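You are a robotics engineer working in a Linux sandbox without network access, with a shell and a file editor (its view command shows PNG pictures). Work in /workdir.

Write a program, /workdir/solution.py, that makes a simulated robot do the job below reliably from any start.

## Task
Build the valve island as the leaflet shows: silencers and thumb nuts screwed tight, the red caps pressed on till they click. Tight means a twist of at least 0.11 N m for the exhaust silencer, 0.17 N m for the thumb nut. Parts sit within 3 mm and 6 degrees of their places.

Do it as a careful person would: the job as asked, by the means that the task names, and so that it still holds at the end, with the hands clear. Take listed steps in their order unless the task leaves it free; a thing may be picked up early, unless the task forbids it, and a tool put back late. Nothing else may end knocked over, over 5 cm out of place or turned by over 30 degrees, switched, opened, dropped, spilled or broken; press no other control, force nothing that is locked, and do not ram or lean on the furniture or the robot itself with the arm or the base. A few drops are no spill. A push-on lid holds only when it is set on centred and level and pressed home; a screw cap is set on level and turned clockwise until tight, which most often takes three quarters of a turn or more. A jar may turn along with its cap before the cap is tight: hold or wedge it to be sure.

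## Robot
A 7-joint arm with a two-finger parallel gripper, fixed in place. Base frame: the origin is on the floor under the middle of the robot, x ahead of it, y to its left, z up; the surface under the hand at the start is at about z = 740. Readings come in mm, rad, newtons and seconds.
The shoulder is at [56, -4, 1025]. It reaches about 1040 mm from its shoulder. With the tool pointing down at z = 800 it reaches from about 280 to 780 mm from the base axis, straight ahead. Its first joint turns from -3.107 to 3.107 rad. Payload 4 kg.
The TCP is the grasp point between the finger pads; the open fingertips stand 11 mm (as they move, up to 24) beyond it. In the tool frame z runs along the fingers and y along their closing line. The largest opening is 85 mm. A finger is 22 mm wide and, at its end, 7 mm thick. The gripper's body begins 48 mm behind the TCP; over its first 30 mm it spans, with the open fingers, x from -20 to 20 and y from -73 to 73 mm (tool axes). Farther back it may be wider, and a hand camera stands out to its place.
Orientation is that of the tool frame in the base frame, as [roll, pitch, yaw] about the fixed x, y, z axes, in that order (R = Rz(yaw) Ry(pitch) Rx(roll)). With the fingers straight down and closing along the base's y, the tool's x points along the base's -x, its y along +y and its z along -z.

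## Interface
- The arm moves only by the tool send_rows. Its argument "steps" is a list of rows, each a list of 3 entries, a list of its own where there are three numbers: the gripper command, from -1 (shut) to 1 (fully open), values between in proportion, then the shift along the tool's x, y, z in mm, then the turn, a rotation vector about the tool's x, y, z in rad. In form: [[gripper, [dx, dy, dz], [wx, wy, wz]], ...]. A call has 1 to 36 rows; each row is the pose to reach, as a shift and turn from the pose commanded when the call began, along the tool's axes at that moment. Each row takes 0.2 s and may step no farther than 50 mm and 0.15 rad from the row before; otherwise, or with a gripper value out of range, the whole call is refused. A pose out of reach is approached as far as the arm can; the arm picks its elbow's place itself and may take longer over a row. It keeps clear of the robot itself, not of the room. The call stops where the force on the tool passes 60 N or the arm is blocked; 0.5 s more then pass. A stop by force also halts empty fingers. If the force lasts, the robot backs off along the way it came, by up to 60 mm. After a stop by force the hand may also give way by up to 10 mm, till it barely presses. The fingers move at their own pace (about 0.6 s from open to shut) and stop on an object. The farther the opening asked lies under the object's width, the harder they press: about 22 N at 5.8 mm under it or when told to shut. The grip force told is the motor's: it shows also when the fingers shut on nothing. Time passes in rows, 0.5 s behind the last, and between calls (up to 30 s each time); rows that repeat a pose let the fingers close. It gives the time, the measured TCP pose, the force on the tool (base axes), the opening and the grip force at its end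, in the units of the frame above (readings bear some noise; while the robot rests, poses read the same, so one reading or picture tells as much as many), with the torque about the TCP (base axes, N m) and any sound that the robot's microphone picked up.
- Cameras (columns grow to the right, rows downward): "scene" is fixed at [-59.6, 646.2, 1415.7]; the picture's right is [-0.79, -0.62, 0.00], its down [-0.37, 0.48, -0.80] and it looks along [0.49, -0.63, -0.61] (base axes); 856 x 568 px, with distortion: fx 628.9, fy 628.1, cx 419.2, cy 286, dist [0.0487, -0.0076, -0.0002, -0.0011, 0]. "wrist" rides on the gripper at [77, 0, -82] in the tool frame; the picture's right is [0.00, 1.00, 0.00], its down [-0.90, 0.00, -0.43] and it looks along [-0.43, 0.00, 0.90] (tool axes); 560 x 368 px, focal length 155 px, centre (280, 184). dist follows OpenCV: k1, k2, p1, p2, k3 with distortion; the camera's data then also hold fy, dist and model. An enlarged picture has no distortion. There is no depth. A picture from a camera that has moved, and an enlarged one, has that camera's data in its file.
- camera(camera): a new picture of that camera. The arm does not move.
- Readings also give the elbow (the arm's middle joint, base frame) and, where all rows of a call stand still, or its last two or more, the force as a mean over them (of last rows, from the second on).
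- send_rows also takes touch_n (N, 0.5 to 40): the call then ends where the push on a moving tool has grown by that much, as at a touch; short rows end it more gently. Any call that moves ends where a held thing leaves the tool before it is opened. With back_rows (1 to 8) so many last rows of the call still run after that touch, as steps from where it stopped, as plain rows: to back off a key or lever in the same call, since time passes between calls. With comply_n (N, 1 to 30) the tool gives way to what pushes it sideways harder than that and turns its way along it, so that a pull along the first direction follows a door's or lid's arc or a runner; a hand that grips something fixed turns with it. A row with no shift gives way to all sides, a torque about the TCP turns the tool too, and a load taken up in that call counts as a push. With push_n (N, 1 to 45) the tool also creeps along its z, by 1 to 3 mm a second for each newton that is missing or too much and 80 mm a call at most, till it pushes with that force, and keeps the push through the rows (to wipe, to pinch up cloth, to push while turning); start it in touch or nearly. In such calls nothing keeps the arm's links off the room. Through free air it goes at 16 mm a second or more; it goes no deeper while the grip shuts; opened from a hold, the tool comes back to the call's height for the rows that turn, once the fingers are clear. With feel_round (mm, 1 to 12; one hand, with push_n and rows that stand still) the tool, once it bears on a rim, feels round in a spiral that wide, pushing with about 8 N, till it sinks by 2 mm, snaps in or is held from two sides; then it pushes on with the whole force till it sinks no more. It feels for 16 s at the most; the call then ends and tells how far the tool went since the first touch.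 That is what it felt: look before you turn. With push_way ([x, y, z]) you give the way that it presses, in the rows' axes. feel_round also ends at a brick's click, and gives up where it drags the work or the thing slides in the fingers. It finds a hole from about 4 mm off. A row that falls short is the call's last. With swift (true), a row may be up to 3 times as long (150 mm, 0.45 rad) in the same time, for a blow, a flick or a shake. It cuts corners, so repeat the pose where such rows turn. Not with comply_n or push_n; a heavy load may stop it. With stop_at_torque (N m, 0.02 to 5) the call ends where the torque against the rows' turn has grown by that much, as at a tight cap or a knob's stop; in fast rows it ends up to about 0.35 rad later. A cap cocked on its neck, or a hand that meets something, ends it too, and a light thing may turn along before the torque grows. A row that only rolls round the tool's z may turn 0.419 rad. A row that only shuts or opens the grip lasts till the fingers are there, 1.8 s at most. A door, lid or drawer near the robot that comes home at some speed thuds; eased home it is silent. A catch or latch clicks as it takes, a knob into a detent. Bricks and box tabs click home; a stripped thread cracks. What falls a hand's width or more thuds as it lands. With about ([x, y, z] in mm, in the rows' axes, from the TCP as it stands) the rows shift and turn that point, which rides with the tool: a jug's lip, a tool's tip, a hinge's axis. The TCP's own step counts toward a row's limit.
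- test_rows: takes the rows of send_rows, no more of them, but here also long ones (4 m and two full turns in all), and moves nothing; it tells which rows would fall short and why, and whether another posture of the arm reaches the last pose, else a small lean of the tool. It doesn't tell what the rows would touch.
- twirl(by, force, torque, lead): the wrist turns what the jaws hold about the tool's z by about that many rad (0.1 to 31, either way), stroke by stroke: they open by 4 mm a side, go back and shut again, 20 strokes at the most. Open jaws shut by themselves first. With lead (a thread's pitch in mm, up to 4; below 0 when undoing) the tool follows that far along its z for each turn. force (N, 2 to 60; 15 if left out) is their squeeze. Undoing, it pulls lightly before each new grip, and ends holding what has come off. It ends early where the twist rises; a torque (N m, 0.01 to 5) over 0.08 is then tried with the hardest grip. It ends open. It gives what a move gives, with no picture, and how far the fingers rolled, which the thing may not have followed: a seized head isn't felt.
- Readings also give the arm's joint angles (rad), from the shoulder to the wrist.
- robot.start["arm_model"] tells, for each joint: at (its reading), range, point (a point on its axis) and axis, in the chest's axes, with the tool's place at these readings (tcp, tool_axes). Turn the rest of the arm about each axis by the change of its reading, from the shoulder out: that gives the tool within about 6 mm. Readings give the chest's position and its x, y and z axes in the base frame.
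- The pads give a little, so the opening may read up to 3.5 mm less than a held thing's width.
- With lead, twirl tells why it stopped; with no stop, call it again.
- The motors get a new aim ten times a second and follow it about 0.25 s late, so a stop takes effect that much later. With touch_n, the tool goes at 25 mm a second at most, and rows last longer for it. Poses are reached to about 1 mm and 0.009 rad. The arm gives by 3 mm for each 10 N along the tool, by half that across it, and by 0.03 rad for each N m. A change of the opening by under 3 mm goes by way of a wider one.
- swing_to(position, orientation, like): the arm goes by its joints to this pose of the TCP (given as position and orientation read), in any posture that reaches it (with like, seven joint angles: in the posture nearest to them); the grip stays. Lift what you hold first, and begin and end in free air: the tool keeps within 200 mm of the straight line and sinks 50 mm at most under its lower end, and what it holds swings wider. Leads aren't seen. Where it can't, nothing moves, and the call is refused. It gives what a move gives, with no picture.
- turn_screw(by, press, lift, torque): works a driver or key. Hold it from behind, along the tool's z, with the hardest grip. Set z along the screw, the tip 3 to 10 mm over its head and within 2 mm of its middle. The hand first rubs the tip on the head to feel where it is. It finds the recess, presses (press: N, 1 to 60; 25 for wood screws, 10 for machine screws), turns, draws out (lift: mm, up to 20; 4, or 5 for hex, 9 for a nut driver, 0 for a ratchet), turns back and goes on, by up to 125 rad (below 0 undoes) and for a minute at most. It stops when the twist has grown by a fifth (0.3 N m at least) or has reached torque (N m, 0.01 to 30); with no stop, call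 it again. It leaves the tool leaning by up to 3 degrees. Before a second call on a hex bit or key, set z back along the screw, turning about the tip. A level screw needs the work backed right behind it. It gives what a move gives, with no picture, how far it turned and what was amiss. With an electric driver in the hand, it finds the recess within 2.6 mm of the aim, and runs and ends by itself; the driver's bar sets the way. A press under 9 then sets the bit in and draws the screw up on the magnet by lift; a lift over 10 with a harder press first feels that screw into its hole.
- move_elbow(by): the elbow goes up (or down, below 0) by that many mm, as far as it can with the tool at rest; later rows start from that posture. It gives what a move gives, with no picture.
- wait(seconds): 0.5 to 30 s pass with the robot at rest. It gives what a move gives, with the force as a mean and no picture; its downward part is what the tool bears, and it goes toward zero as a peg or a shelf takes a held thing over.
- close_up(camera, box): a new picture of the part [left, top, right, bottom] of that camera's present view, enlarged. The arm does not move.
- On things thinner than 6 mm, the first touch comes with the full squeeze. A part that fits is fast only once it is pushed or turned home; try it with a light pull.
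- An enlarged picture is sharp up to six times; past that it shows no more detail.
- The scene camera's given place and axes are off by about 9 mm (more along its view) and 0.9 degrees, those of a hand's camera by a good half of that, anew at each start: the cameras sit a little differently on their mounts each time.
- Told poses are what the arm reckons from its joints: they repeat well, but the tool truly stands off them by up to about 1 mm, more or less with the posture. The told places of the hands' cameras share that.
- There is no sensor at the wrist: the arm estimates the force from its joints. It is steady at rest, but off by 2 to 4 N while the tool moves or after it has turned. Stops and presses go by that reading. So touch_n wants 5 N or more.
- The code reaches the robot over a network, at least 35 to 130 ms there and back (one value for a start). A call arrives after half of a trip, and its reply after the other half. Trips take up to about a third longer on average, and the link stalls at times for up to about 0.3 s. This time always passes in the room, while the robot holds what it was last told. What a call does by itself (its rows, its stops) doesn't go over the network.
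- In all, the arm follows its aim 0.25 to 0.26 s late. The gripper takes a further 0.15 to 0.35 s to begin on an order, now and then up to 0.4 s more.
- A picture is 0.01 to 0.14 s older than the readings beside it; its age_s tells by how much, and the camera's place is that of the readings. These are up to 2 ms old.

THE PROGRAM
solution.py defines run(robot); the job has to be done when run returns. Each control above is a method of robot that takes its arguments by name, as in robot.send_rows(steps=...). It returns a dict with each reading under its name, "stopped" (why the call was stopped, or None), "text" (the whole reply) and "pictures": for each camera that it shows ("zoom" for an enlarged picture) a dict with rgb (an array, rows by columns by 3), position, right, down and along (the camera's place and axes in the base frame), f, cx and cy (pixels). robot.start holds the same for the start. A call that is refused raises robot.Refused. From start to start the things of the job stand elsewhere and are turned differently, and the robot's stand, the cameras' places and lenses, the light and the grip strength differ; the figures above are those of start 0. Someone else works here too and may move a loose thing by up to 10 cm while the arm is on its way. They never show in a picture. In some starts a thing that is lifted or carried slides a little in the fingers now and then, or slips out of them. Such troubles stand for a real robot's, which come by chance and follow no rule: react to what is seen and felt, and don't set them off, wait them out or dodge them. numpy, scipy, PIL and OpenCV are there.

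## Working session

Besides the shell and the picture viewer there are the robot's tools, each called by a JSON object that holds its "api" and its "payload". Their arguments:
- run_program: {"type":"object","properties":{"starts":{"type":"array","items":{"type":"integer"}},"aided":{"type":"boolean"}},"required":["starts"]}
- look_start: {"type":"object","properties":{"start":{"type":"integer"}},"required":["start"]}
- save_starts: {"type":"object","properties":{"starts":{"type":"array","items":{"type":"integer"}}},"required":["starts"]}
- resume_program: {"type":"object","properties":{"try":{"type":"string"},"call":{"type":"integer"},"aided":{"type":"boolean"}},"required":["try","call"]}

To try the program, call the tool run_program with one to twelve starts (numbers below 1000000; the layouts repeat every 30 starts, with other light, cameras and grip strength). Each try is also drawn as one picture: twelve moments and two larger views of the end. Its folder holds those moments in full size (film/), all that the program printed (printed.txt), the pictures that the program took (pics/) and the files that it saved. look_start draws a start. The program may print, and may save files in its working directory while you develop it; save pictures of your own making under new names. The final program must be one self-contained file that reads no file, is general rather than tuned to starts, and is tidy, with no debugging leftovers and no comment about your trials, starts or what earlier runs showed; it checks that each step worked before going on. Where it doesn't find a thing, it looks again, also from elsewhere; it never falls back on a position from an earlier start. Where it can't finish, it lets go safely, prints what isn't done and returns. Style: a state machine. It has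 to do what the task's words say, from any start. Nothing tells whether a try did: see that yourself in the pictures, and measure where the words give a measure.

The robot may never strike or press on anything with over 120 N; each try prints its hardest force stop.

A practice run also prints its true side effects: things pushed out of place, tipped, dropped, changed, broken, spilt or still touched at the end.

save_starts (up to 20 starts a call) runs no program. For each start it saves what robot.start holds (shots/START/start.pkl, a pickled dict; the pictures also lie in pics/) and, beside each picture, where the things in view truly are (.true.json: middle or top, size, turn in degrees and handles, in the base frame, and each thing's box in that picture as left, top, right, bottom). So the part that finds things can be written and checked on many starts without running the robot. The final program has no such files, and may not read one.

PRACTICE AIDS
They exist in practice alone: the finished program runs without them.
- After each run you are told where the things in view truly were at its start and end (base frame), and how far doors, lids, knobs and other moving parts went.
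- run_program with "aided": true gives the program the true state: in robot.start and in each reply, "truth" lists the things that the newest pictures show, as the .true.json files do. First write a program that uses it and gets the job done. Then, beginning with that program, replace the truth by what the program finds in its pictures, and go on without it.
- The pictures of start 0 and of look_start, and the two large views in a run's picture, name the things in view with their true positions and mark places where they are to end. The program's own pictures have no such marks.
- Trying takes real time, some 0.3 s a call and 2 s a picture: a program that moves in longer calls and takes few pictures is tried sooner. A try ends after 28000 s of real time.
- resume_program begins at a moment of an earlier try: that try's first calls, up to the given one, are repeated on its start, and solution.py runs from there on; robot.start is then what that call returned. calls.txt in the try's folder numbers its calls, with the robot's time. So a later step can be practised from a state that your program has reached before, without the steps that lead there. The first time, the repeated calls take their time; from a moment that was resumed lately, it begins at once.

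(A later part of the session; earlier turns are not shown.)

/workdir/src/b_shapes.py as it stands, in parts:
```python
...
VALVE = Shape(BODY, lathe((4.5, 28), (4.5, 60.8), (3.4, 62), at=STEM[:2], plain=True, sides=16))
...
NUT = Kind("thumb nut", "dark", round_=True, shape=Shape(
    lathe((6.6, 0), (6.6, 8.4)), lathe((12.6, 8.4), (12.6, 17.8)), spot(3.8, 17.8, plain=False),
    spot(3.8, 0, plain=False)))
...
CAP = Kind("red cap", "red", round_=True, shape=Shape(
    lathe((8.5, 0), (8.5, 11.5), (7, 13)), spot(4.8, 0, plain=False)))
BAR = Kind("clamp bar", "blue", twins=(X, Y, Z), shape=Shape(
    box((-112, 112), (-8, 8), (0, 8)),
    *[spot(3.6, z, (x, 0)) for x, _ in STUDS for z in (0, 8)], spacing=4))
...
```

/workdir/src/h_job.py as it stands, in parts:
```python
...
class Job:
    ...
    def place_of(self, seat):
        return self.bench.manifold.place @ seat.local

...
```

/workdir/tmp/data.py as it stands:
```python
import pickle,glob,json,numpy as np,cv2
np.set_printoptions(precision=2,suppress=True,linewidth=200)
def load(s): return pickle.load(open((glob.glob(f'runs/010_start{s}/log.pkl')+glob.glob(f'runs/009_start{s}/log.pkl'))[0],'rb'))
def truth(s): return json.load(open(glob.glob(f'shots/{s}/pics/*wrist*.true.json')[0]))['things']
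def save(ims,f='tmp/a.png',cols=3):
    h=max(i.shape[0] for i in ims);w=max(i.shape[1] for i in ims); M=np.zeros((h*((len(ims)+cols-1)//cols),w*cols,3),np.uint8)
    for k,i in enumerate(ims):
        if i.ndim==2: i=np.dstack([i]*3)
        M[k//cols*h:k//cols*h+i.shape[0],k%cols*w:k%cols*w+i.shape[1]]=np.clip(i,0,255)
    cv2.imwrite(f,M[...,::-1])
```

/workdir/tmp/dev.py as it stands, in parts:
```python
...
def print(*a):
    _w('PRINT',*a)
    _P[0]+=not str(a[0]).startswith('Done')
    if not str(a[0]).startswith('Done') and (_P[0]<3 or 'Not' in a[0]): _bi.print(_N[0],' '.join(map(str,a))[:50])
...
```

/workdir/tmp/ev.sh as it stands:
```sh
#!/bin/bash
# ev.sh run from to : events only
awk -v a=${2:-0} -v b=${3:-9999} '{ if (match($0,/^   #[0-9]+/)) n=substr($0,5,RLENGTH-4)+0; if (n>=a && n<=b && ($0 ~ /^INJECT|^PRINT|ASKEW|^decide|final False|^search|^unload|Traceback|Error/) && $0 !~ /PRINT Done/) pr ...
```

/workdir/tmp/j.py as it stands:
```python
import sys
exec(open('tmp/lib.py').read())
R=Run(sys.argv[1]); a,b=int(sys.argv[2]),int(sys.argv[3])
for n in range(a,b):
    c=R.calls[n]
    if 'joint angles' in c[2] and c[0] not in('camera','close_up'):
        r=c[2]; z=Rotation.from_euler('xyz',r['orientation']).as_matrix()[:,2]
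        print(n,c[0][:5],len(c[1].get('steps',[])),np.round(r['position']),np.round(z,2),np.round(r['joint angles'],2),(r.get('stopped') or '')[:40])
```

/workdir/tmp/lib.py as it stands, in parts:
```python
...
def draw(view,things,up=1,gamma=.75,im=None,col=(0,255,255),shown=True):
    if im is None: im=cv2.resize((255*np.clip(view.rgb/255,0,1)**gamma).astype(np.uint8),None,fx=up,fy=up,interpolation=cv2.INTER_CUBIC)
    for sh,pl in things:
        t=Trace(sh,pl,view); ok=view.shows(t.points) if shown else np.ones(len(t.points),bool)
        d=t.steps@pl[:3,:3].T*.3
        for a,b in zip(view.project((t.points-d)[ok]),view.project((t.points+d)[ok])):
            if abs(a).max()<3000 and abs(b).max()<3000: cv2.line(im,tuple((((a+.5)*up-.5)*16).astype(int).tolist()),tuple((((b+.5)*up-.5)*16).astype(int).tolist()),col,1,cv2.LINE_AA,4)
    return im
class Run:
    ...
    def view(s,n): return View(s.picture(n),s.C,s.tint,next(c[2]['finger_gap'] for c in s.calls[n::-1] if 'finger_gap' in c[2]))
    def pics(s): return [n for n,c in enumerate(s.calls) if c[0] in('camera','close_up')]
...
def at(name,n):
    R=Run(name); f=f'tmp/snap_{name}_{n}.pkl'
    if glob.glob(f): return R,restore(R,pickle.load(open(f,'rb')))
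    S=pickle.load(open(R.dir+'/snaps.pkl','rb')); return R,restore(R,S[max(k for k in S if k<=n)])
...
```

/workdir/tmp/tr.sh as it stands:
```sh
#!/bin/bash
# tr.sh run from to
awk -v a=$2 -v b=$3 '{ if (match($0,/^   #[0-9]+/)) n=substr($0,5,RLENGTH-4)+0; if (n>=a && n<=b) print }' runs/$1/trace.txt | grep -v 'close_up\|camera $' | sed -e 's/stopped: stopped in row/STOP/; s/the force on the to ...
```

{"api": "run_program", "payload": {"starts": [1,2,4,8,13,14,15,16,17,19], "aided": true}}

```text
start 1: the program ran to its end; ended at 525 s after 236 calls; force stops 0; side effects: none; picture: runs/017_start1/film.png
truly, at the start (base frame, mm): green air valve middle [190.0, 765.0, 771.0], turned -54.0 degrees; solenoid coil middle [376.0, 573.0, 756.0], turned -47.0 degrees; green air valve middle [411.0, 326.0, 771.0], turned -159.0 degrees; solenoid coil middle [162.0, 460.0, 752.0], turned -151.0 degrees; orange air valve middle [249.0, 617.0, 775.0], turned -96.0 degrees; solenoid coil middle [335.0, 375.0, 752.0], turned -64.0 degrees; orange air valve middle [611.0, 467.0, 771.0], turned 118.0 degrees; solenoid coil middle [275.0, 818.0, 752.0], turned 70.0 degrees; blanking block middle [554.0, 196.0, 754.0], turned 161.0 degrees; clamp bar middle [750.0, 186.0, 760.0], turned -53.0 degrees; coil cap middle [293.0, 748.0, 750.0], turned -119.0 degrees; coil cap middle [321.0, 581.0, 750.0], turned 139.0 degrees; coil cap middle [111.0, 691.0, 746.0], turned -79.0 degrees; coil cap middle [37.0, 593.0, 746.0], turned -54.0 degrees; exhaust silencer middle [451.0, 284.0, 761.0], turned 67.0 degrees; thumb nut middle [723.0, 361.0, 749.0], turned 23.0 degrees
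truly, at the end (base frame, mm): green air valve middle [466.0, 404.0, 802.0], turned -45.0 degrees; solenoid coil middle [376.0, 573.0, 756.0], turned -47.0 degrees; green air valve middle [540.0, 331.0, 802.0], turned -45.0 degrees; solenoid coil middle [162.0, 460.0, 752.0], turned -151.0 degrees; orange air valve middle [249.0, 617.0, 775.0], turned -96.0 degrees; solenoid coil middle [335.0, 375.0, 752.0], turned -64.0 degrees; orange air valve middle [611.0, 467.0, 771.0], turned 118.0 degrees; solenoid coil middle [275.0, 818.0, 752.0], turned 70.0 degrees; blanking block middle [554.0, 196.0, 754.0], turned 161.0 degrees; clamp bar middle [750.0, 186.0, 760.0], turned -53.0 degrees; coil cap middle [293.0, 748.0, 750.0], turned -119.0 degrees; coil cap middle [321.0, 581.0, 750.0], turned 139.0 degrees; coil cap middle [111.0, 691.0, 746.0], turned -79.0 degrees; coil cap middle [37.0, 593.0, 746.0], turned -54.0 degrees; exhaust silencer middle [422.0, 459.0, 784.0], turned 129.0 degrees; thumb nut middle [723.0, 361.0, 749.0], turned 23.0 degrees
43 carry: the held thing left the tool (injected)
78 carry: the held thing left the tool (injected)
236 Not done: orange valve in pocket 2, orange valve i

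start 2: the program ran to its end; ended at 1306 s after 536 calls; force stops 0; side effects: none; picture: runs/017_start2/film.png
truly, at the start (base frame, mm): green air valve middle [236.0, 248.0, 771.0], turned -90.0 degrees; solenoid coil middle [456.0, 511.0, 752.0], turned 72.0 degrees; green air valve middle [235.0, 386.0, 771.0], turned 21.0 degrees; solenoid coil middle [105.0, 375.0, 752.0], turned 158.0 degrees; orange air valve middle [122.0, 563.0, 775.0], turned 137.0 degrees; solenoid coil middle [543.0, 405.0, 752.0], turned -27.0 degrees; orange air valve middle [-30.0, 604.0, 750.0], turned -24.0 degrees; solenoid coil middle [161.0, 650.0, 756.0], turned 47.0 degrees; blanking block middle [524.0, -50.0, 754.0], turned -92.0 degrees; clamp bar middle [633.0, 84.0, 760.0], turned -39.0 degrees; coil cap middle [188.0, 810.0, 746.0], turned -173.0 degrees; coil cap middle [136.0, 617.0, 750.0], turned 130.0 degrees; coil cap middle [160.0, 701.0, 750.0], turned -144.0 degrees; coil cap middle [384.0, 471.0, 746.0], turned 28.0 degrees; exhaust silencer middle [450.0, 156.0, 761.0], turned -31.0 degrees; thumb nut middle [360.0, 234.0, 749.0], turned -141.0 degrees
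truly, at the end (base frame, mm): green air valve middle [433.0, 295.0, 802.0], turned -45.0 degrees; solenoid coil middle [369.0, 377.0, 811.0], turned 4.0 degrees; green air valve middle [360.0, 369.0, 802.0], turned -45.0 degrees; solenoid coil middle [443.0, 304.0, 811.0], turned 44.0 degrees; orange air valve middle [384.0, 344.0, 802.0], turned -45.0 degrees; solenoid coil middle [393.0, 353.0, 811.0], turned 49.0 degrees; orange air valve middle [458.0, 269.0, 802.0], turned -45.0 degrees; solenoid coil middle [468.0, 279.0, 811.0], turned 139.0 degrees; blanking block middle [409.0, 319.0, 785.0], turned -45.0 degrees; clamp bar middle [399.0, 309.0, 803.0], turned -45.0 degrees; coil cap middle [188.0, 810.0, 746.0], turned -173.0 degrees; coil cap middle [369.0, 378.0, 831.0], turned 84.0 degrees; coil cap middle [160.0, 701.0, 750.0], turned -144.0 degrees; coil cap middle [443.0, 530.0, 748.0], turned 144.0 degrees; exhaust silencer middle [514.0, 226.0, 784.0], turned -14.0 degrees; thumb nut middle [328.0, 381.0, 816.0], turned -174.0 degrees
382 carry: the held thing left the tool (injected)
419 carry: the held thing left the tool (injected)
536 Not done: red cap on valve 2, red cap on valve 4,

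start 4: the program ran to its end; ended at 1496 s after 708 calls; force stops 0; side effects: none; picture: runs/017_start4/film.png
truly, at the start (base frame, mm): green air valve middle [268.0, 635.0, 775.0], turned 174.0 degrees; solenoid coil middle [274.0, 345.0, 752.0], turned 65.0 degrees; green air valve middle [409.0, 591.0, 771.0], turned 45.0 degrees; solenoid coil middle [200.0, 624.0, 756.0], turned -150.0 degrees; orange air valve middle [204.0, 736.0, 775.0], turned -136.0 degrees; solenoid coil middle [189.0, 318.0, 752.0], turned 136.0 degrees; orange air valve middle [409.0, 458.0, 771.0], turned 100.0 degrees; solenoid coil middle [142.0, 490.0, 756.0], turned -130.0 degrees; blanking block middle [713.0, 4.0, 754.0], turned -124.0 degrees; clamp bar middle [655.0, 223.0, 760.0], turned -41.0 degrees; coil cap middle [161.0, 660.0, 750.0], turned 40.0 degrees; coil cap middle [8.0, 717.0, 746.0], turned 87.0 degrees; coil cap middle [84.0, 418.0, 746.0], turned 172.0 degrees; coil cap middle [203.0, 248.0, 746.0], turned -125.0 degrees; exhaust silencer middle [550.0, 415.0, 761.0], turned 61.0 degrees; thumb nut middle [795.0, 321.0, 749.0], turned 171.0 degrees
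truly, at the end (base frame, mm): green air valve middle [433.0, 295.0, 802.0], turned -45.0 degrees; solenoid coil middle [368.0, 378.0, 811.0], turned 5.0 degrees; green air valve middle [359.0, 368.0, 802.0], turned -45.0 degrees; solenoid coil middle [467.0, 279.0, 811.0], turned -39.0 degrees; orange air valve middle [458.0, 270.0, 802.0], turned -45.0 degrees; solenoid coil middle [393.0, 354.0, 811.0], turned 166.0 degrees; orange air valve middle [384.0, 344.0, 802.0], turned -45.0 degrees; solenoid coil middle [442.0, 304.0, 811.0], turned 65.0 degrees; blanking block middle [408.0, 319.0, 785.0], turned 135.0 degrees; clamp bar middle [399.0, 309.0, 803.0], turned -45.0 degrees; coil cap middle [393.0, 353.0, 831.0], turned 70.0 degrees; coil cap middle [8.0, 717.0, 746.0], turned 87.0 degrees; coil cap middle [443.0, 304.0, 831.0], turned -68.0 degrees; coil cap middle [368.0, 377.0, 831.0], turned -145.0 degrees; exhaust silencer middle [315.0, 424.0, 784.0], turned 77.0 degrees; thumb nut middle [470.0, 238.0, 816.0], turned -131.0 degrees
433 carry: the held thing left the tool (injected)
443 check: the coil on valve 5 is not in its place
708 Not done: red cap on valve 5

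start 8: the program ran to its end; ended at 645 s after 312 calls; force stops 0; side effects: none; picture: runs/017_start8/film.png
truly, at the start (base frame, mm): green air valve middle [263.0, 291.0, 771.0], turned -132.0 degrees; solenoid coil middle [315.0, 501.0, 756.0], turned 179.0 degrees; green air valve middle [171.0, 363.0, 771.0], turned 9.0 degrees; solenoid coil middle [300.0, 321.0, 752.0], turned 123.0 degrees; orange air valve middle [414.0, 673.0, 771.0], turned -53.0 degrees; solenoid coil middle [62.0, 489.0, 752.0], turned 47.0 degrees; orange air valve middle [334.0, 255.0, 771.0], turned 87.0 degrees; solenoid coil middle [490.0, 439.0, 752.0], turned -115.0 degrees; blanking block middle [583.0, -20.0, 754.0], turned -122.0 degrees; clamp bar middle [811.0, 132.0, 760.0], turned -37.0 degrees; coil cap middle [297.0, 398.0, 746.0], turned -138.0 degrees; coil cap middle [157.0, 484.0, 750.0], turned -4.0 degrees; coil cap middle [482.0, 197.0, 746.0], turned 26.0 degrees; coil cap middle [171.0, 528.0, 750.0], turned -178.0 degrees; exhaust silencer middle [664.0, 169.0, 761.0], turned -123.0 degrees; thumb nut middle [779.0, -39.0, 749.0], turned -173.0 degrees
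truly, at the end (base frame, mm): green air valve middle [491.0, 308.0, 788.0], turned -45.0 degrees; solenoid coil middle [315.0, 501.0, 756.0], turned 179.0 degrees; green air valve middle [430.0, 370.0, 802.0], turned -45.0 degrees; solenoid coil middle [300.0, 321.0, 752.0], turned 123.0 degrees; orange air valve middle [529.0, 270.0, 802.0], turned -45.0 degrees; solenoid coil middle [62.0, 489.0, 752.0], turned 47.0 degrees; orange air valve middle [454.0, 345.0, 802.0], turned -45.0 degrees; solenoid coil middle [485.0, 446.0, 752.0], turned -118.0 degrees; blanking block middle [583.0, -20.0, 754.0], turned -122.0 degrees; clamp bar middle [811.0, 132.0, 760.0], turned -37.0 degrees; coil cap middle [297.0, 398.0, 746.0], turned -138.0 degrees; coil cap middle [157.0, 484.0, 750.0], turned -4.0 degrees; coil cap middle [482.0, 197.0, 746.0], turned 26.0 degrees; coil cap middle [171.0, 528.0, 750.0], turned -178.0 degrees; exhaust silencer middle [386.0, 425.0, 784.0], turned -77.0 degrees; thumb nut middle [779.0, -39.0, 749.0], turned -173.0 degrees
122 carry: the held thing left the tool (injected)
180 carry: the held thing left the tool (injected)
312 Not done: blanking block in pocket 3, clamp bar on

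start 13: the program ran to its end; ended at 651 s after 296 calls; force stops 0; side effects: none; picture: runs/017_start13/film.png
truly, at the start (base frame, mm): green air valve middle [363.0, 735.0, 771.0], turned -57.0 degrees; solenoid coil middle [215.0, 397.0, 752.0], turned 47.0 degrees; green air valve middle [137.0, 634.0, 775.0], turned 50.0 degrees; solenoid coil middle [235.0, 322.0, 752.0], turned 172.0 degrees; orange air valve middle [368.0, 513.0, 771.0], turned 67.0 degrees; solenoid coil middle [-74.0, 560.0, 752.0], turned 132.0 degrees; orange air valve middle [-91.0, 662.0, 771.0], turned -161.0 degrees; solenoid coil middle [291.0, 296.0, 752.0], turned -146.0 degrees; blanking block middle [577.0, -64.0, 754.0], turned 52.0 degrees; clamp bar middle [664.0, 135.0, 760.0], turned -69.0 degrees; coil cap middle [298.0, 539.0, 746.0], turned -109.0 degrees; coil cap middle [155.0, 308.0, 746.0], turned -157.0 degrees; coil cap middle [145.0, 723.0, 750.0], turned 52.0 degrees; coil cap middle [-40.0, 512.0, 746.0], turned -105.0 degrees; exhaust silencer middle [658.0, 300.0, 761.0], turned 28.0 degrees; thumb nut middle [283.0, 207.0, 749.0], turned 0.0 degrees
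truly, at the end (base frame, mm): green air valve middle [398.0, 330.0, 802.0], turned -45.0 degrees; solenoid coil middle [215.0, 397.0, 752.0], turned 47.0 degrees; green air valve middle [324.0, 404.0, 802.0], turned -45.0 degrees; solenoid coil middle [235.0, 322.0, 752.0], turned 172.0 degrees; orange air valve middle [349.0, 380.0, 802.0], turned -45.0 degrees; solenoid coil middle [-74.0, 560.0, 752.0], turned 132.0 degrees; orange air valve middle [423.0, 305.0, 802.0], turned -45.0 degrees; solenoid coil middle [291.0, 296.0, 752.0], turned -146.0 degrees; blanking block middle [577.0, -64.0, 754.0], turned 52.0 degrees; clamp bar middle [664.0, 135.0, 760.0], turned -69.0 degrees; coil cap middle [298.0, 539.0, 746.0], turned -109.0 degrees; coil cap middle [155.0, 308.0, 746.0], turned -157.0 degrees; coil cap middle [145.0, 723.0, 750.0], turned 52.0 degrees; coil cap middle [-40.0, 512.0, 746.0], turned -105.0 degrees; exhaust silencer middle [478.0, 262.0, 784.0], turned 28.0 degrees; thumb nut middle [283.0, 207.0, 749.0], turned 0.0 degrees
107 carry: the held thing left the tool (injected)
116 pick: the arm fell short
296 Not done: blanking block in pocket 3, clamp bar on

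start 14: the program ran to its end; ended at 1281 s after 725 calls; force stops 0; side effects: none; picture: runs/017_start14/film.png
truly, at the start (base frame, mm): green air valve middle [40.0, 625.0, 771.0], turned 82.0 degrees; solenoid coil middle [362.0, 458.0, 752.0], turned 137.0 degrees; green air valve middle [293.0, 548.0, 775.0], turned 164.0 degrees; solenoid coil middle [137.0, 462.0, 756.0], turned 86.0 degrees; orange air valve middle [461.0, 442.0, 771.0], turned 31.0 degrees; solenoid coil middle [82.0, 508.0, 756.0], turned -65.0 degrees; orange air valve middle [320.0, 176.0, 771.0], turned -170.0 degrees; solenoid coil middle [337.0, 290.0, 752.0], turned -116.0 degrees; blanking block middle [621.0, 251.0, 754.0], turned -144.0 degrees; clamp bar middle [792.0, 143.0, 760.0], turned -78.0 degrees; coil cap middle [290.0, 281.0, 746.0], turned -43.0 degrees; coil cap middle [117.0, 661.0, 746.0], turned -15.0 degrees; coil cap middle [175.0, 438.0, 750.0], turned 30.0 degrees; coil cap middle [407.0, 473.0, 746.0], turned -143.0 degrees; exhaust silencer middle [226.0, 302.0, 761.0], turned -157.0 degrees; thumb nut middle [542.0, 280.0, 749.0], turned -26.0 degrees
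truly, at the end (base frame, mm): green air valve middle [469.0, 259.0, 802.0], turned -45.0 degrees; solenoid coil middle [362.0, 458.0, 752.0], turned 137.0 degrees; green air valve middle [394.0, 334.0, 802.0], turned -45.0 degrees; solenoid coil middle [137.0, 462.0, 756.0], turned 86.0 degrees; orange air valve middle [419.0, 309.0, 802.0], turned -45.0 degrees; solenoid coil middle [82.0, 508.0, 756.0], turned -65.0 degrees; orange air valve middle [493.0, 235.0, 802.0], turned -45.0 degrees; solenoid coil middle [337.0, 290.0, 752.0], turned -116.0 degrees; blanking block middle [444.0, 284.0, 785.0], turned 135.0 degrees; clamp bar middle [318.0, 186.0, 748.0], turned -149.0 degrees; coil cap middle [290.0, 281.0, 746.0], turned -43.0 degrees; coil cap middle [117.0, 661.0, 746.0], turned -15.0 degrees; coil cap middle [175.0, 438.0, 750.0], turned 30.0 degrees; coil cap middle [407.0, 473.0, 746.0], turned -143.0 degrees; exhaust silencer middle [351.0, 389.0, 784.0], turned -158.0 degrees; thumb nut middle [542.0, 280.0, 749.0], turned -26.0 degrees
177 carry: stopped in row 11: the held thing left the 
226 carry: the held thing left the tool (injected)
725 Not done: clamp bar on the studs, thumb nut on stu

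start 15: the program ran to its end; ended at 843 s after 385 calls; force stops 0; side effects: none; picture: runs/017_start15/film.png
truly, at the start (base frame, mm): green air valve middle [233.0, 693.0, 775.0], turned -114.0 degrees; solenoid coil middle [236.0, 619.0, 756.0], turned 93.0 degrees; green air valve middle [330.0, 399.0, 771.0], turned 66.0 degrees; solenoid coil middle [439.0, 564.0, 752.0], turned -13.0 degrees; orange air valve middle [101.0, 738.0, 771.0], turned -122.0 degrees; solenoid coil middle [173.0, 620.0, 756.0], turned -80.0 degrees; orange air valve middle [239.0, 395.0, 771.0], turned 127.0 degrees; solenoid coil middle [270.0, 732.0, 756.0], turned 152.0 degrees; blanking block middle [617.0, 67.0, 754.0], turned -27.0 degrees; clamp bar middle [700.0, 294.0, 760.0], turned -38.0 degrees; coil cap middle [133.0, 636.0, 750.0], turned 32.0 degrees; coil cap middle [67.0, 703.0, 746.0], turned 146.0 degrees; coil cap middle [169.0, 479.0, 746.0], turned 163.0 degrees; coil cap middle [11.0, 589.0, 746.0], turned 10.0 degrees; exhaust silencer middle [723.0, 90.0, 761.0], turned -152.0 degrees; thumb nut middle [509.0, 522.0, 749.0], turned 92.0 degrees
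truly, at the end (base frame, mm): green air valve middle [329.0, 339.0, 750.0], turned -8.0 degrees; solenoid coil middle [236.0, 619.0, 756.0], turned 93.0 degrees; green air valve middle [391.0, 472.0, 802.0], turned -44.0 degrees; solenoid coil middle [439.0, 564.0, 752.0], turned -13.0 degrees; orange air valve middle [101.0, 738.0, 771.0], turned -122.0 degrees; solenoid coil middle [173.0, 620.0, 756.0], turned -80.0 degrees; orange air valve middle [239.0, 395.0, 771.0], turned 127.0 degrees; solenoid coil middle [270.0, 732.0, 756.0], turned 152.0 degrees; blanking block middle [617.0, 67.0, 754.0], turned -27.0 degrees; clamp bar middle [700.0, 294.0, 760.0], turned -38.0 degrees; coil cap middle [133.0, 636.0, 750.0], turned 32.0 degrees; coil cap middle [67.0, 703.0, 746.0], turned 146.0 degrees; coil cap middle [169.0, 479.0, 746.0], turned 163.0 degrees; coil cap middle [11.0, 589.0, 746.0], turned 10.0 degrees; exhaust silencer middle [548.0, 332.0, 784.0], turned 147.0 degrees; thumb nut middle [509.0, 522.0, 749.0], turned 92.0 degrees
47 carry: the held thing left the tool (injected)
55 check: the silencer in port 1 is not in its place
380 Not done: green valve in pocket 4, orange valve in

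start 16: the program ran to its end; ended at 1966 s after 755 calls; force stops 0; side effects: none; picture: runs/017_start16/film.png
truly, at the start (base frame, mm): green air valve middle [77.0, 711.0, 771.0], turned -90.0 degrees; solenoid coil middle [238.0, 717.0, 756.0], turned 43.0 degrees; green air valve middle [279.0, 554.0, 775.0], turned 41.0 degrees; solenoid coil middle [372.0, 619.0, 756.0], turned 107.0 degrees; orange air valve middle [527.0, 539.0, 771.0], turned -41.0 degrees; solenoid coil middle [225.0, 479.0, 756.0], turned 128.0 degrees; orange air valve middle [510.0, 594.0, 771.0], turned -11.0 degrees; solenoid coil middle [107.0, 501.0, 752.0], turned 2.0 degrees; blanking block middle [723.0, 28.0, 754.0], turned 128.0 degrees; clamp bar middle [717.0, 185.0, 760.0], turned -57.0 degrees; coil cap middle [313.0, 344.0, 746.0], turned 14.0 degrees; coil cap middle [333.0, 273.0, 746.0], turned 164.0 degrees; coil cap middle [222.0, 578.0, 750.0], turned -67.0 degrees; coil cap middle [581.0, 447.0, 746.0], turned -120.0 degrees; exhaust silencer middle [681.0, 359.0, 761.0], turned 89.0 degrees; thumb nut middle [499.0, 106.0, 749.0], turned 69.0 degrees
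truly, at the end (base frame, mm): green air valve middle [504.0, 366.0, 802.0], turned -45.0 degrees; solenoid coil middle [464.0, 424.0, 811.0], turned 73.0 degrees; green air valve middle [430.0, 439.0, 802.0], turned -45.0 degrees; solenoid coil middle [471.0, 323.0, 752.0], turned 18.0 degrees; orange air valve middle [455.0, 415.0, 802.0], turned -45.0 degrees; solenoid coil middle [439.0, 449.0, 811.0], turned -22.0 degrees; orange air valve middle [529.0, 341.0, 802.0], turned -45.0 degrees; solenoid coil middle [398.0, 461.0, 837.0], turned -1.0 degrees; blanking block middle [479.0, 390.0, 785.0], turned 135.0 degrees; clamp bar middle [469.0, 381.0, 803.0], turned -45.0 degrees; coil cap middle [313.0, 344.0, 746.0], turned 14.0 degrees; coil cap middle [333.0, 273.0, 746.0], turned 164.0 degrees; coil cap middle [222.0, 578.0, 750.0], turned -67.0 degrees; coil cap middle [581.0, 447.0, 746.0], turned -120.0 degrees; exhaust silencer middle [386.0, 495.0, 784.0], turned 123.0 degrees; thumb nut middle [541.0, 309.0, 816.0], turned -177.0 degrees
390 carry: the held thing left the tool (injected)
427 carry: the held thing left the tool (injected)
755 Not done: coil on valve 4, coil on valve 5, red ca

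start 17: the program ran to its end; ended at 586 s after 263 calls; force stops 0; side effects: none; picture: runs/017_start17/film.png
truly, at the start (base frame, mm): green air valve middle [75.0, 614.0, 775.0], turned -117.0 degrees; solenoid coil middle [400.0, 819.0, 752.0], turned -153.0 degrees; green air valve middle [176.0, 645.0, 775.0], turned -124.0 degrees; solenoid coil middle [203.0, 594.0, 756.0], turned 155.0 degrees; orange air valve middle [389.0, 371.0, 771.0], turned 1.0 degrees; solenoid coil middle [311.0, 646.0, 756.0], turned -118.0 degrees; orange air valve middle [438.0, 570.0, 771.0], turned 129.0 degrees; solenoid coil middle [564.0, 433.0, 752.0], turned -107.0 degrees; blanking block middle [346.0, 297.0, 754.0], turned 169.0 degrees; clamp bar middle [672.0, 227.0, 760.0], turned -72.0 degrees; coil cap middle [58.0, 795.0, 746.0], turned 170.0 degrees; coil cap middle [498.0, 782.0, 746.0], turned -46.0 degrees; coil cap middle [470.0, 504.0, 746.0], turned 24.0 degrees; coil cap middle [279.0, 318.0, 746.0], turned -79.0 degrees; exhaust silencer middle [771.0, 348.0, 761.0], turned -95.0 degrees; thumb nut middle [611.0, 526.0, 749.0], turned -141.0 degrees
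truly, at the end (base frame, mm): green air valve middle [469.0, 401.0, 802.0], turned -45.0 degrees; solenoid coil middle [400.0, 819.0, 752.0], turned -153.0 degrees; green air valve middle [395.0, 475.0, 802.0], turned -45.0 degrees; solenoid coil middle [203.0, 594.0, 756.0], turned 155.0 degrees; orange air valve middle [420.0, 450.0, 802.0], turned -45.0 degrees; solenoid coil middle [311.0, 646.0, 756.0], turned -118.0 degrees; orange air valve middle [494.0, 376.0, 802.0], turned -45.0 degrees; solenoid coil middle [564.0, 433.0, 752.0], turned -107.0 degrees; blanking block middle [445.0, 425.0, 785.0], turned -45.0 degrees; clamp bar middle [409.0, 384.0, 744.0], turned -44.0 degrees; coil cap middle [58.0, 795.0, 746.0], turned 170.0 degrees; coil cap middle [498.0, 782.0, 746.0], turned -46.0 degrees; coil cap middle [470.0, 504.0, 746.0], turned 24.0 degrees; coil cap middle [279.0, 318.0, 746.0], turned -79.0 degrees; exhaust silencer middle [549.0, 332.0, 784.0], turned -95.0 degrees; thumb nut middle [611.0, 526.0, 749.0], turned -141.0 degrees
228 carry: the held thing left the tool (injected)
234 decide: no way to take the clamp bar
263 Not done: clamp bar on the studs, thumb nut on stu

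start 19: the program ran to its end; ended at 1436 s after 577 calls; force stops 0; side effects: none; picture: runs/017_start19/film.png
truly, at the start (base frame, mm): green air valve middle [287.0, 182.0, 771.0], turned 101.0 degrees; solenoid coil middle [536.0, 187.0, 756.0], turned 22.0 degrees; green air valve middle [507.0, 426.0, 771.0], turned -25.0 degrees; solenoid coil middle [270.0, 320.0, 752.0], turned -86.0 degrees; orange air valve middle [444.0, 191.0, 775.0], turned -78.0 degrees; solenoid coil middle [561.0, 315.0, 756.0], turned 24.0 degrees; orange air valve middle [303.0, 14.0, 771.0], turned 82.0 degrees; solenoid coil middle [357.0, 238.0, 756.0], turned -117.0 degrees; blanking block middle [310.0, -189.0, 754.0], turned -91.0 degrees; clamp bar middle [594.0, -417.0, 760.0], turned -94.0 degrees; coil cap middle [555.0, 402.0, 746.0], turned -70.0 degrees; coil cap middle [646.0, 276.0, 746.0], turned -129.0 degrees; coil cap middle [593.0, 244.0, 750.0], turned 80.0 degrees; coil cap middle [368.0, 140.0, 750.0], turned -53.0 degrees; exhaust silencer middle [316.0, -147.0, 761.0], turned -115.0 degrees; thumb nut middle [534.0, -262.0, 749.0], turned 159.0 degrees
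truly, at the end (base frame, mm): green air valve middle [464.0, -43.0, 802.0], turned -90.0 degrees; solenoid coil middle [477.0, -43.0, 811.0], turned -38.0 degrees; green air valve middle [465.0, -148.0, 802.0], turned -90.0 degrees; solenoid coil middle [478.0, -148.0, 811.0], turned 67.0 degrees; orange air valve middle [465.0, -183.0, 802.0], turned -90.0 degrees; solenoid coil middle [478.0, -78.0, 811.0], turned -67.0 degrees; orange air valve middle [465.0, -78.0, 802.0], turned -90.0 degrees; solenoid coil middle [101.0, -204.0, 57.0], turned 42.0 degrees; blanking block middle [465.0, -113.0, 785.0], turned -90.0 degrees; clamp bar middle [451.0, -114.0, 803.0], turned -89.0 degrees; coil cap middle [555.0, 402.0, 746.0], turned -70.0 degrees; coil cap middle [646.0, 276.0, 746.0], turned -129.0 degrees; coil cap middle [593.0, 246.0, 750.0], turned 79.0 degrees; coil cap middle [368.0, 142.0, 750.0], turned -53.0 degrees; exhaust silencer middle [472.0, 27.0, 784.0], turned -50.0 degrees; thumb nut middle [450.0, -12.0, 816.0], turned 130.0 degrees
227 grip: the blanking block is not between the finger
440 carry: the held thing left the tool (injected)
  return _methods._mean(a, axis=axis, dtype=dtype,
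  ret = ret.dtype.type(ret / rcount)
577 Not done: coil on valve 5, red cap on valve 1, red
```

```bash
cd /workdir; for s in 1 2 4 8 13; do echo "== $s"; tmp/ev.sh 017_start$s 0 999 80 | grep -v 'final False\| d [a-z ]* 0\.[0-9]* \[.*\]$' | sed 's/carry: the held thing left the tool (injected)/-/' | grep -v '^[0-9]* -$' | uniq -f1 | awk '{printf "%s | ", $0} END {print ""}' | sed 's/green valve/GV/g; s/orange valve/OV/g; s/silencer/SIL/g; s/blanking block/BLK/g; s/clamp bar/BAR/g; s/thumb nut/NUT/g; s/red cap/CAP/g; s/is not in its place/NOT/g; s/ open / o/g; s/ tilt / t/g; s/ goal / /g; s/  */ /g' | cut -c1-1400; done
```

```text
== 1
41 INJECT SIL in port 1 [-140,9,67] | 76 INJECT SIL in port 2 [140,8,85] | 112 INJECT GV in pocket 1 [-60,-50,80] | 116 s | 121 > o33 t15 [-140,90,-31] up 1.0 | 157 d GV(L) 0.86 [-106,-124,-21] | 157 > o65 t0 [-80,-134,-21] up 0.0 | 174 d GV(L) 0.89 [-79,-134,-21] | 174 > o65 t45 [-50,-160,-31] up 1.0 | 199 INJECT GV in pocket 4 [36,0,79] | 209 check: the GV in pocket 4 NOT | 211 s | 218 ASKEW [18,-14,15] 3 GV(L) 0.84 [19,-26,33] up -1.00 | 236 Not done: OV in pocket 2,OV in pocket 5,BLK i | 
== 2
154 d OV(L) 0.88 [-482,-96,-21] | 154 > o65 t25 [160,125,-31] up 1.0 | 380 INJECT coil on valve 2 [-20,49,117] | 384 s | 417 INJECT coil on valve 4 [-131,-49,108] | 421 s | 452 INJECT coil on valve 5 [10,46,121] | 456 s | 500 INJECT CAP on valve 1 [-86,39,108] | 510 check: the CAP on valve 1 NOT | 512 s | 536 Not done: CAP on valve 2,CAP on valve 4,CAP on valve 5 | 
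== 4
150 > o65 t7 [-140,125,-31] up 1.0 | 265 > o38 t15 [70,125,-31] up 1.0 | 431 INJECT coil on valve 5 [40,30,125] | 443 check: the coil on valve 5 NOT | 445 s | 452 d coil(L) 0.86 [36,206,-20] | 452 > o36 t45 [10,125,-6] up -1.0 | 495 INJECT CAP on valve 1 [-80,-29,113] | 506 check: the CAP on valve 1 NOT | 508 s | 539 INJECT CAP on valve 2 [-35,13,123] | 550 check: the CAP on valve 2 NOT | 552 s | 579 d CAP(L) 0.94 [-60,-58,-23] | 579 > o26 t7 [-26,-127,-23] up 0.0 | 596 d CAP(L) 0.95 [-26,-126,-23] | 596 > o30 t25 [-20,125,-28] up 1.0 | 622 INJECT CAP on valve 4 [35,13,123] | 633 check: the CAP on valve 4 NOT | 635 s | 643 d CAP(L) 0.87 [22,56,-23] | 643 > o30 t7 [16,125,-23] up 0.0 | 660 d CAP(L) 0.94 [18,125,-23] | 660 > o30 t25 [10,125,-28] up 1.0 | 676 inspect: the arm fell short | 708 Not done: CAP on valve 5 | 
== 8
96 > o33 t0 [70,-160,-31] up 1.0 | 120 INJECT GV in pocket 1 [-34,-28,79] | 124 s | 149 d GV(L) 0.86 [-14,-93,-5] | 149 > o33 t25 [100,125,-31] up 1.0 | 178 INJECT GV in pocket 4 [35,0,66] | 198 INJECT OV in pocket 2 [-40,-26,112] | 202 s | 225 > o33 t15 [-140,125,-31] up 1.0 | 247 INJECT OV in pocket 5 [10,50,112] | 251 s | 259 d OV(L) 0.89 [88,121,-21] | 259 > o65 t0 [40,134,-21] up 0.0 | 269 unload [OV in pocket 5] | 279 d OV(L) 0.90 [9,136,-21] | 279 > o65 t45 [40,125,-31] up 1.0 | 312 Not done: BLK in pocket 3,BAR on the studs,NUT on stu | 
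== 13
105 INJECT GV in pocket 1 [-112,16,112] | 109 s | 115 d GV(L) 0.79 [7,47,-5] | 115 > o27 t45 [10,125,-31] up 1.0 | 116 pick: the arm fell short | 122 d GV(L) 0.80 [8,47,-5] | 122 > o27 t45 [10,125,-31] up 1.0 | 123 pick: the arm fell short | 129 d GV(L) 0.79 [8,47,-5] | 129 > o27 t35 [10,125,-31] up 1.0 | 164 > o33 t25 [-20,160,-31] up 1.0 | 186 INJECT GV in pocket 4 [35,-0,79] | 200 INJECT OV in pocket 2 [-61,40,112] | 204 s | 233 INJECT OV in pocket 5 [-59,43,112] | 237 s | 244 d OV(L) 0.90 [-49,162,-21] | 244 > o65 t0 [-19,127,-21] up 0.0 | 262 d OV(L) 0.89 [-18,127,-21] | 262 > o65 t35 [-50,125,-31] up 1.0 | 296 Not done: BLK in pocket 3,BAR on the studs,NUT on stu | 
```

```bash
cd /workdir; cat > tmp/f.sh <<'E'
#!/bin/bash
tmp/ev.sh $1 ${2:-0} ${3:-9999} 80 | sed 's/carry: the held thing left the tool (injected)/-/' | grep -v '^[0-9]* -$' | uniq -f1 | awk '{printf "%s | ", $0} END {print ""}' | sed 's/green valve/GV/g; s/orange valve/OV/g; s/silencer/SIL/g; s/blanking block/BLK/g; s/clamp bar/BAR/g; s/thumb nut/NUT/g; s/red cap/CAP/g; s/is not in its place/NOT/g; s/ open / o/g; s/ tilt / t/g; s/ goal / /g; s/  */ /g' | cut -c1-${4:-1000}
E
chmod +x tmp/f.sh; tmp/f.sh 017_start14 170 300 800; echo; tmp/f.sh 017_start15 40 999 1300; echo; tmp/f.sh 017_start16 380 999 1500; echo; tmp/f.sh 017_start17 200 245 400; echo; tmp/f.sh 017_start19 215 240; tmp/tr.sh 017_start8 176 186 140; tmp/tr.sh 017_start13 115 116; python3 tmp/j.py 017_start13 113 118;  tmp/tr.sh 017_start4 672 677; python3 tmp/j.py 017_start4 668 678
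```

```text
177 carry: stopped in row 11: the held thing left the tool; the commanded pose i | 179 s | 184 d BLK 0.97 [149,100,-31] | 201 d BAR 0.84 [347,145,-15] | 201 > o29 t9 [220,90,-31] up 1.0 CANT | 217 d BAR 0.90 [220,91,-31] | 224 INJECT BAR on the studs [99,42,108] | 228 s | 235 ASKEW [83,-36,27] 3 BAR(L) 0.30 [127,94,-23] up 0.18 | 235 ASKEW [111,49,11] 3 BAR(L) 0.76 [111,57,3] up 0.09 | 239 d BAR(L) 0.84 [110,55,3] | 239 > o21 t9 [36,-162,-23] up 0.0 | 257 d BAR(L) 0.81 [36,-162,-23] | 257 > o21 t0 [36,-162,-23] up 0.0 | 274 d BAR(L) 0.81 [36,-161,-23] | 274 > o21 t7 [36,-162,-23] up 0.0 | 291 d BAR(L) 0.80 [36,-161,-23] | 291 > o21 t7 [36,-162,-23] up 0.0 | 

45 INJECT SIL in port 1 [-140,8,83] | 55 check: the SIL in port 1 NOT | 57 s | 65 ASKEW [-120,-9,11] 3 SIL(L) 0.91 [-126,5,15] up -0.21 | 69 d SIL(L) 0.90 [-126,5,15] | 69 > o35 t0 [-11,-160,-16] up -0.2 | 86 d SIL(L) 0.92 [-10,-165,-16] | 86 > o35 t45 [70,-125,-31] up 1.0 | 105 d SIL 0.79 [71,-125,-31] | 138 d SIL 0.83 [435,-41,-31] | 145 INJECT SIL in port 2 [140,9,66] | 173 d GV 0.82 [-62,-99,-31] | 180 INJECT GV in pocket 1 [-70,0,67] | 190 check: the GV in pocket 1 NOT | 192 s | 200 ASKEW [-70,-3,11] 3 GV(L) 0.88 [-70,-12,30] up -1.00 | 202 d GV 0.97 [-70,-15,3] | 225 check: the GV in pocket 1 NOT | 227 s | 235 ASKEW [-70,8,7] 3 GV(L) 0.90 [-70,-4,28] up -1.00 | 237 d GV 0.94 [-70,-4,-0] | 256 d GV 0.89 [-338,40,-27] | 256 > o65 t7 [-20,-125,-31] up 1.0 | 271 d GV 0.79 [-20,-124,-31] | 278 INJECT GV in pocket 4 [24,-20,80] | 288 check: the GV in pocket 4 NOT | 290 s | 304 ASKEW [-2,-30,15] 3 GV(L) 0.85 [10,-33,14] up 0.01 | 309 d GV(L) 0.88 [10,-33,14] | 309 > o65 t25 [10,-125,-29] up 1.0 | 317 set_down: stopped in row 11: the held thing left the tool; the commanded pos | 319 s | 325 d GV(L) 0.82 [-9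,-126,-21] | 325 > o65 t35 [10,-125,-31] up 1.0 | 342 d GV 0.90 [11,-125,-31] | 351 carry: stopped in row 8: the held thing left the tool; the commanded pose is | 353 s | 360 d G

381 d coil 0.75 [-238,86,-27] | 388 INJECT coil on valve 1 [-127,45,113] | 392 s | 400 d coil 0.78 [-243,-118,-27] | 418 d coil 0.76 [-342,-186,-31] | 425 INJECT coil on valve 2 [-77,1,123] | 435 check: the coil on valve 2 NOT | 437 s | 445 ASKEW [-77,41,-5] 3 coil(L) 0.12 [-80,66,-21] up 0.25 | 445 ASKEW [58,47,-25] 3 coil(L) 0.17 [50,27,-31] up 0.43 | 445 ASKEW [33,39,3] 3 coil(L) 0.24 [19,38,31] up 0.19 | 445 s | 453 ASKEW [-67,42,-13] 3 coil(L) 0.12 [-77,48,-16] up 0.16 | 453 ASKEW [-130,48,-21] 3 coil(L) 0.29 [-138,30,-30] up 0.76 | 453 ASKEW [-104,40,3] 3 coil(L) 0.20 [-96,9,17] up 0.03 | 453 s | 460 ASKEW [-69,42,-9] 3 coil(L) 0.20 [-87,58,23] up 0.08 | 460 ASKEW [-29,42,-13] 3 coil(L) 0.32 [-41,42,18] up 0.37 | 460 ASKEW [27,42,-25] 2 coil(L) 0.21 [28,53,-8] up 0.46 | 462 d coil 0.83 [-402,59,-27] | 462 > o36 t7 [-80,90,-31] up 1.0 | 477 d coil 0.79 [-80,91,-31] | 496 d coil(L) 0.84 [-145,79,-20] | 496 > o36 t0 [28,-125,-20] up 0.0 | 514 d coil(L) 0.87 [29,-132,-20] | 514 > o36 t45 [40,-125,-6] up -1.0 | 533 d coil 0.81 [40,-124,-31] | 540 INJECT coil on valve 4 [39,-47,109] | 544 s | 554 ASKEW [73,48,-21] 3 coil(L) 0.33 [97,22,-14] up 0.41 | 554 ASKEW [2,45,-13] 3 coil(L) 0.23 [24,45,9] up 0.21 | 554 ASKEW [98,45,-17] 3 coil(L) 0.29 [109,27,-31] up 0.42 | 554 s | 561 ASKEW [60,-38,-21] 3 coil(L) 0.26 [53,-45,-30] up 0.03 | 561 ASKEW [255,-91,-25] 3 coil(L) 0.31 [268,-69,-53] up 0.46 | 561 ASKEW [227,-63,-25] 3 coil(L) 0.41 [236,-66,-45] up 0.94 | 563 s | 572 ASKEW [7

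200 d BLK 0.88 [21,-160,-31] | 219 d BAR 0.81 [302,20,-15] | 226 INJECT BAR on the studs [0,-30,107] | 230 s | 234 d BAR 0.77 [4,-55,-31] | 234 decide: no way to take the BAR | 238 d BAR 0.78 [4,-54,-31] | 238 decide: no way to take the BAR | 242 d BAR 0.79 [4,-54,-31] | 242 decide: no way to take the BAR | 

221 d BLK 0.87 [76,-155,-31] | 227 grip: the BLK is not between the fingers | 233 d BLK 0.88 [162,-112,-31] | 
   #177 t443 1  [98.5,125.4,-1.0] gap 51.8 F [-1.6,-0.2,0.5] j3 -0.20 j7 0.15
  SEEMING green valve [-1.09,-0.47,0.87] hold [-0.47,-0.0,30.06]
carry [green valve in pocket 4] cpu 44 
INJECT green valve in pocket 4 [35.0,0.0,66.0]
   #179 t448 20  [34.4,0.4,66.4] gap 60.1 F [-1.2,0.3,-0.2] j3 0.15 j7 -1.28
   #180 t449 1  [34.5,0.3,66.5] gap 0.0 F [-1.2,0.2,-0.2] j3 0.15 j7 -1.28
PRINT carry: the held thing left the tool (injected)
recover [green valve in pocket 4] cpu 44 
   #181 t451 1  [34.4,0.4,66.5] gap 10.1 F [-1.1,0.1,-0.3] j3 0.15 j7 -1.28
   #182 t452 3  [34.9,-0.3,121.2] gap 10.1 F [0.2,0.6,-0.7] j3 0.16 j7 -1.29
check [green valve in pocket 4] cpu 44 
  SEAT green valve [0.0,0.0] 0.00
  SEATED green valve 1 0.58 [1.97,-0.3,5.5] tilt 2.6
   #184 t453 3  [18.0,4.2,132.1] gap 10.1 F [-1.1,1.4,-1.3] j3 0.09 j7 -1.28
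   #186 t458 21  [49.2,-2.6,131.8] gap 10.1 F [-1.0,-1.5,1.8] j3 -0.40 j7 0.90
decide [green valve in pocket 1] cpu 34 green valve(L) 0.79 [7.0,47.0,-5.0]
  GRASP final False open 27 tilt 45 goal [10.0,125.0,-31.0] up 1.0 
pick [green valve in pocket 1] cpu 35 green valve(L) 0.79 [7.0,47.0,-5.0]
   #116 t350 13  [90.3,100.7,75.0] gap 26.7 F [1.6,-0.4,1.4] j3 -0.65 j7 2.25
PRINT pick: the arm fell short
recover [green valve in pocket 1] cpu 35 
114 send_ 12 [430. 390. 893.] [ 0.29 -0.29 -0.91] [ 0.91  0.76 -0.23  1.35  0.59  1.25  1.02] 
116 send_ 13 [508. 363. 845.] [-0.66  0.13 -0.74] [ 0.4   1.43 -0.65  0.25  0.12  2.04  2.25] 
117 send_ 1 [508. 363. 845.] [-0.66  0.13 -0.74] [ 0.4   1.43 -0.65  0.25  0.12  2.04  2.25] 
   #672 t1453 2  [-9.8,125.0,-1.1] gap 16.8 F [2.0,3.0,-3.6] j3 0.38 j7 -2.23
   #673 t1454 5 {'touch_n': 7} [-10.4,125.0,-9.0] gap 16.8 F [-1.4,-0.2,2.3] j3 0.38 j7 -2.23
   #674 t1455 1  [-10.9,125.2,-9.4] gap 31.3 F [-1.7,-0.9,2.6] j3 0.38 j7 -2.23
   #675 t1457 4  [-60.9,125.5,14.7] gap 31.3 F [-1.3,-0.4,0.4] j3 0.37 j7 -2.19
inspect [red cap on valve 4] cpu 97 red cap 1.00 [10.0,125.0,-31.0]
   #676 t1459 22  [-158.6,126.7,61.8] gap 30.8 F [-2.7,1.1,1.0] j3 0.41 j7 -1.96
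PRINT inspect: the arm fell short
recover [red cap on valve 4] cpu 97 
   #677 t1460 1  [-158.5,126.7,61.7] gap 40.7 F [-2.3,0.9,0.8] j3 0.41 j7 -1.96
668 send_ 27 [425. 484. 840.] [ 0.61 -0.63 -0.47] [ 1.45  1.39  0.52  0.62  0.43  1.7  -1.79] 
669 send_ 8 [491. 416. 793.] [ 0.64 -0.65 -0.42] [ 1.42  1.4   0.59  0.89  0.44  1.43 -2.12] 
670 move_ 0 [491. 416. 793.] [ 0.64 -0.65 -0.42] [ 1.35  1.37  0.38  0.89  0.64  1.48 -2.21] 
672 send_ 2 [491. 415. 769.] [ 0.63 -0.64 -0.43] [ 1.34  1.4   0.38  0.87  0.62  1.46 -2.23] 
673 send_ 5 [491. 416. 761.] [ 0.63 -0.64 -0.43] [ 1.34  1.42  0.38  0.86  0.62  1.46 -2.23] 
674 send_ 1 [491. 416. 760.] [ 0.63 -0.64 -0.43] [ 1.34  1.42  0.38  0.86  0.62  1.46 -2.23] 
675 send_ 4 [456. 452. 785.] [ 0.63 -0.64 -0.43] [ 1.38  1.43  0.37  0.73  0.6   1.59 -2.19] 
676 send_ 22 [388. 522. 832.] [ 0.63 -0.64 -0.43] [ 1.4   1.62  0.41  0.06  0.58  2.05 -1.96] 
677 send_ 1 [388. 522. 832.] [ 0.63 -0.64 -0.43] [ 1.4   1.62  0.41  0.06  0.58  2.05 -1.96] 
```

```bash
cd /workdir; tmp/tr.sh 017_start8 186 190 140 | grep -v '^   #'; echo; tmp/tr.sh 017_start15 202 226 130 | grep -v '^   #.* j7 [-0-9.]*$'; tmp/f.sh 017_start15 350 999 500; cat > tmp/t6.py <<'E'
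exec(open('tmp/lib.py').read())
ims=[]
R,J=at('017_start8',182); ks=[k for k in R.pics() if 182<=k<=190][:3]; ims+=[draw(R.view(k),[(VALVE,J.place_of(J.seat))],gamma=.9) for k in ks]
R,J=at('017_start15',216); ks=[k for k in R.pics() if 208<=k<=225]; print(ks); ims+=[draw(R.view(k),[(VALVE,J.place_of(J.seat))],gamma=.9) for k in ks[-5:-2]]
R,J=at('017_start16',544); ks=[k for k in R.pics() if 544<=k<=561][:3]; ims+=[draw(R.view(k),[],gamma=.9) for k in ks]
save(ims)
E
python3 tmp/t6.py
```

```text
  SEAT green valve [0.0,0.0] 0.21
  SEAT green valve [0.0,0.0] 0.23
  SEATED green valve 2 0.59 [-1.87,0.84,0.64] tilt 2.1
PRINT Done: check the green valve in pocket 4
inspect [orange valve in pocket 2] cpu 45 orange valve 0.84 [-57.0,-148.0,-31.0]

decide [green valve in pocket 1] cpu 61 green valve 0.97 [-70.0,-15.0,3.0]
  GRASP final True open 65 tilt 7 goal [-70.0,0.0,0.0] up 1.0 
pick [green valve in pocket 1] cpu 61 green valve 0.97 [-70.0,-15.0,3.0]
grip [green valve in pocket 1] cpu 61 
  SEEMING green valve [-0.14,0.28,0.05] hold [0.28,-0.0,30.68]
carry [green valve in pocket 1] cpu 61 
  GAUGE green valve [0.35,-0.08,-0.33] 0.012 mark 0.77
  SEAT green valve [0.35,-2.01] 0.49
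insert [green valve in pocket 1] cpu 61 
   #215 t524 7 {'touch_n': 7} [-69.1,-2.6,34.6] gap 52.0 F [-1.1,1.6,-0.4] j3 -0.23 j7 1.24 STOP 7: touch
  HEIGHT green valve 4.2 off [-0.13,-0.54]
   #216 t541 8 {'push_n': 8,'feel_round': 2} [-69.9,-3.8,30.2] gap 52.0 F [-3.6,2.0,5.7] j3 -0.26 j7 1.27 the tool went since the 
  HEIGHT green valve -0.2 off [-1.28,-1.78]
leave [green valve in pocket 1] cpu 61 
check [green valve in pocket 1] cpu 61 
  SEAT green valve [0.0,0.0] 0.22
  SEATED green valve 1 0.50 [0.27,-1.53,-1.85] tilt 0.9
  SEAT green valve [0.0,0.0] 0.11
  SEAT green valve [0.0,0.0] 0.11
  SEATED green valve 2 0.46 [-0.3,0.01,-0.63] tilt 0.7
PRINT check: the green valve in pocket 1 is not in its place
recover [green valve in pocket 1] cpu 62 
351 carry: stopped in row 8: the held thing left the tool; the commanded pose is | 353 s | 360 d GV(L) 0.89 [6,-104,-21] | 360 > o65 t25 [40,-125,-31] up 1.0 | 368 set_down: it found no way there; nothing moved | 369 unload [GV in pocket 4] | 370 set_down: it found no way there; nothing moved | 371 unload [GV in pocket 4] | 372 set_down: it found no way there; nothing moved | 373 unload [GV in pocket 4] | 374 set_down: it found no way there; nothing moved | 375 unload [GV in pocket 4] | 376 set_
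[208, 210, 212, 220, 222, 225]
```

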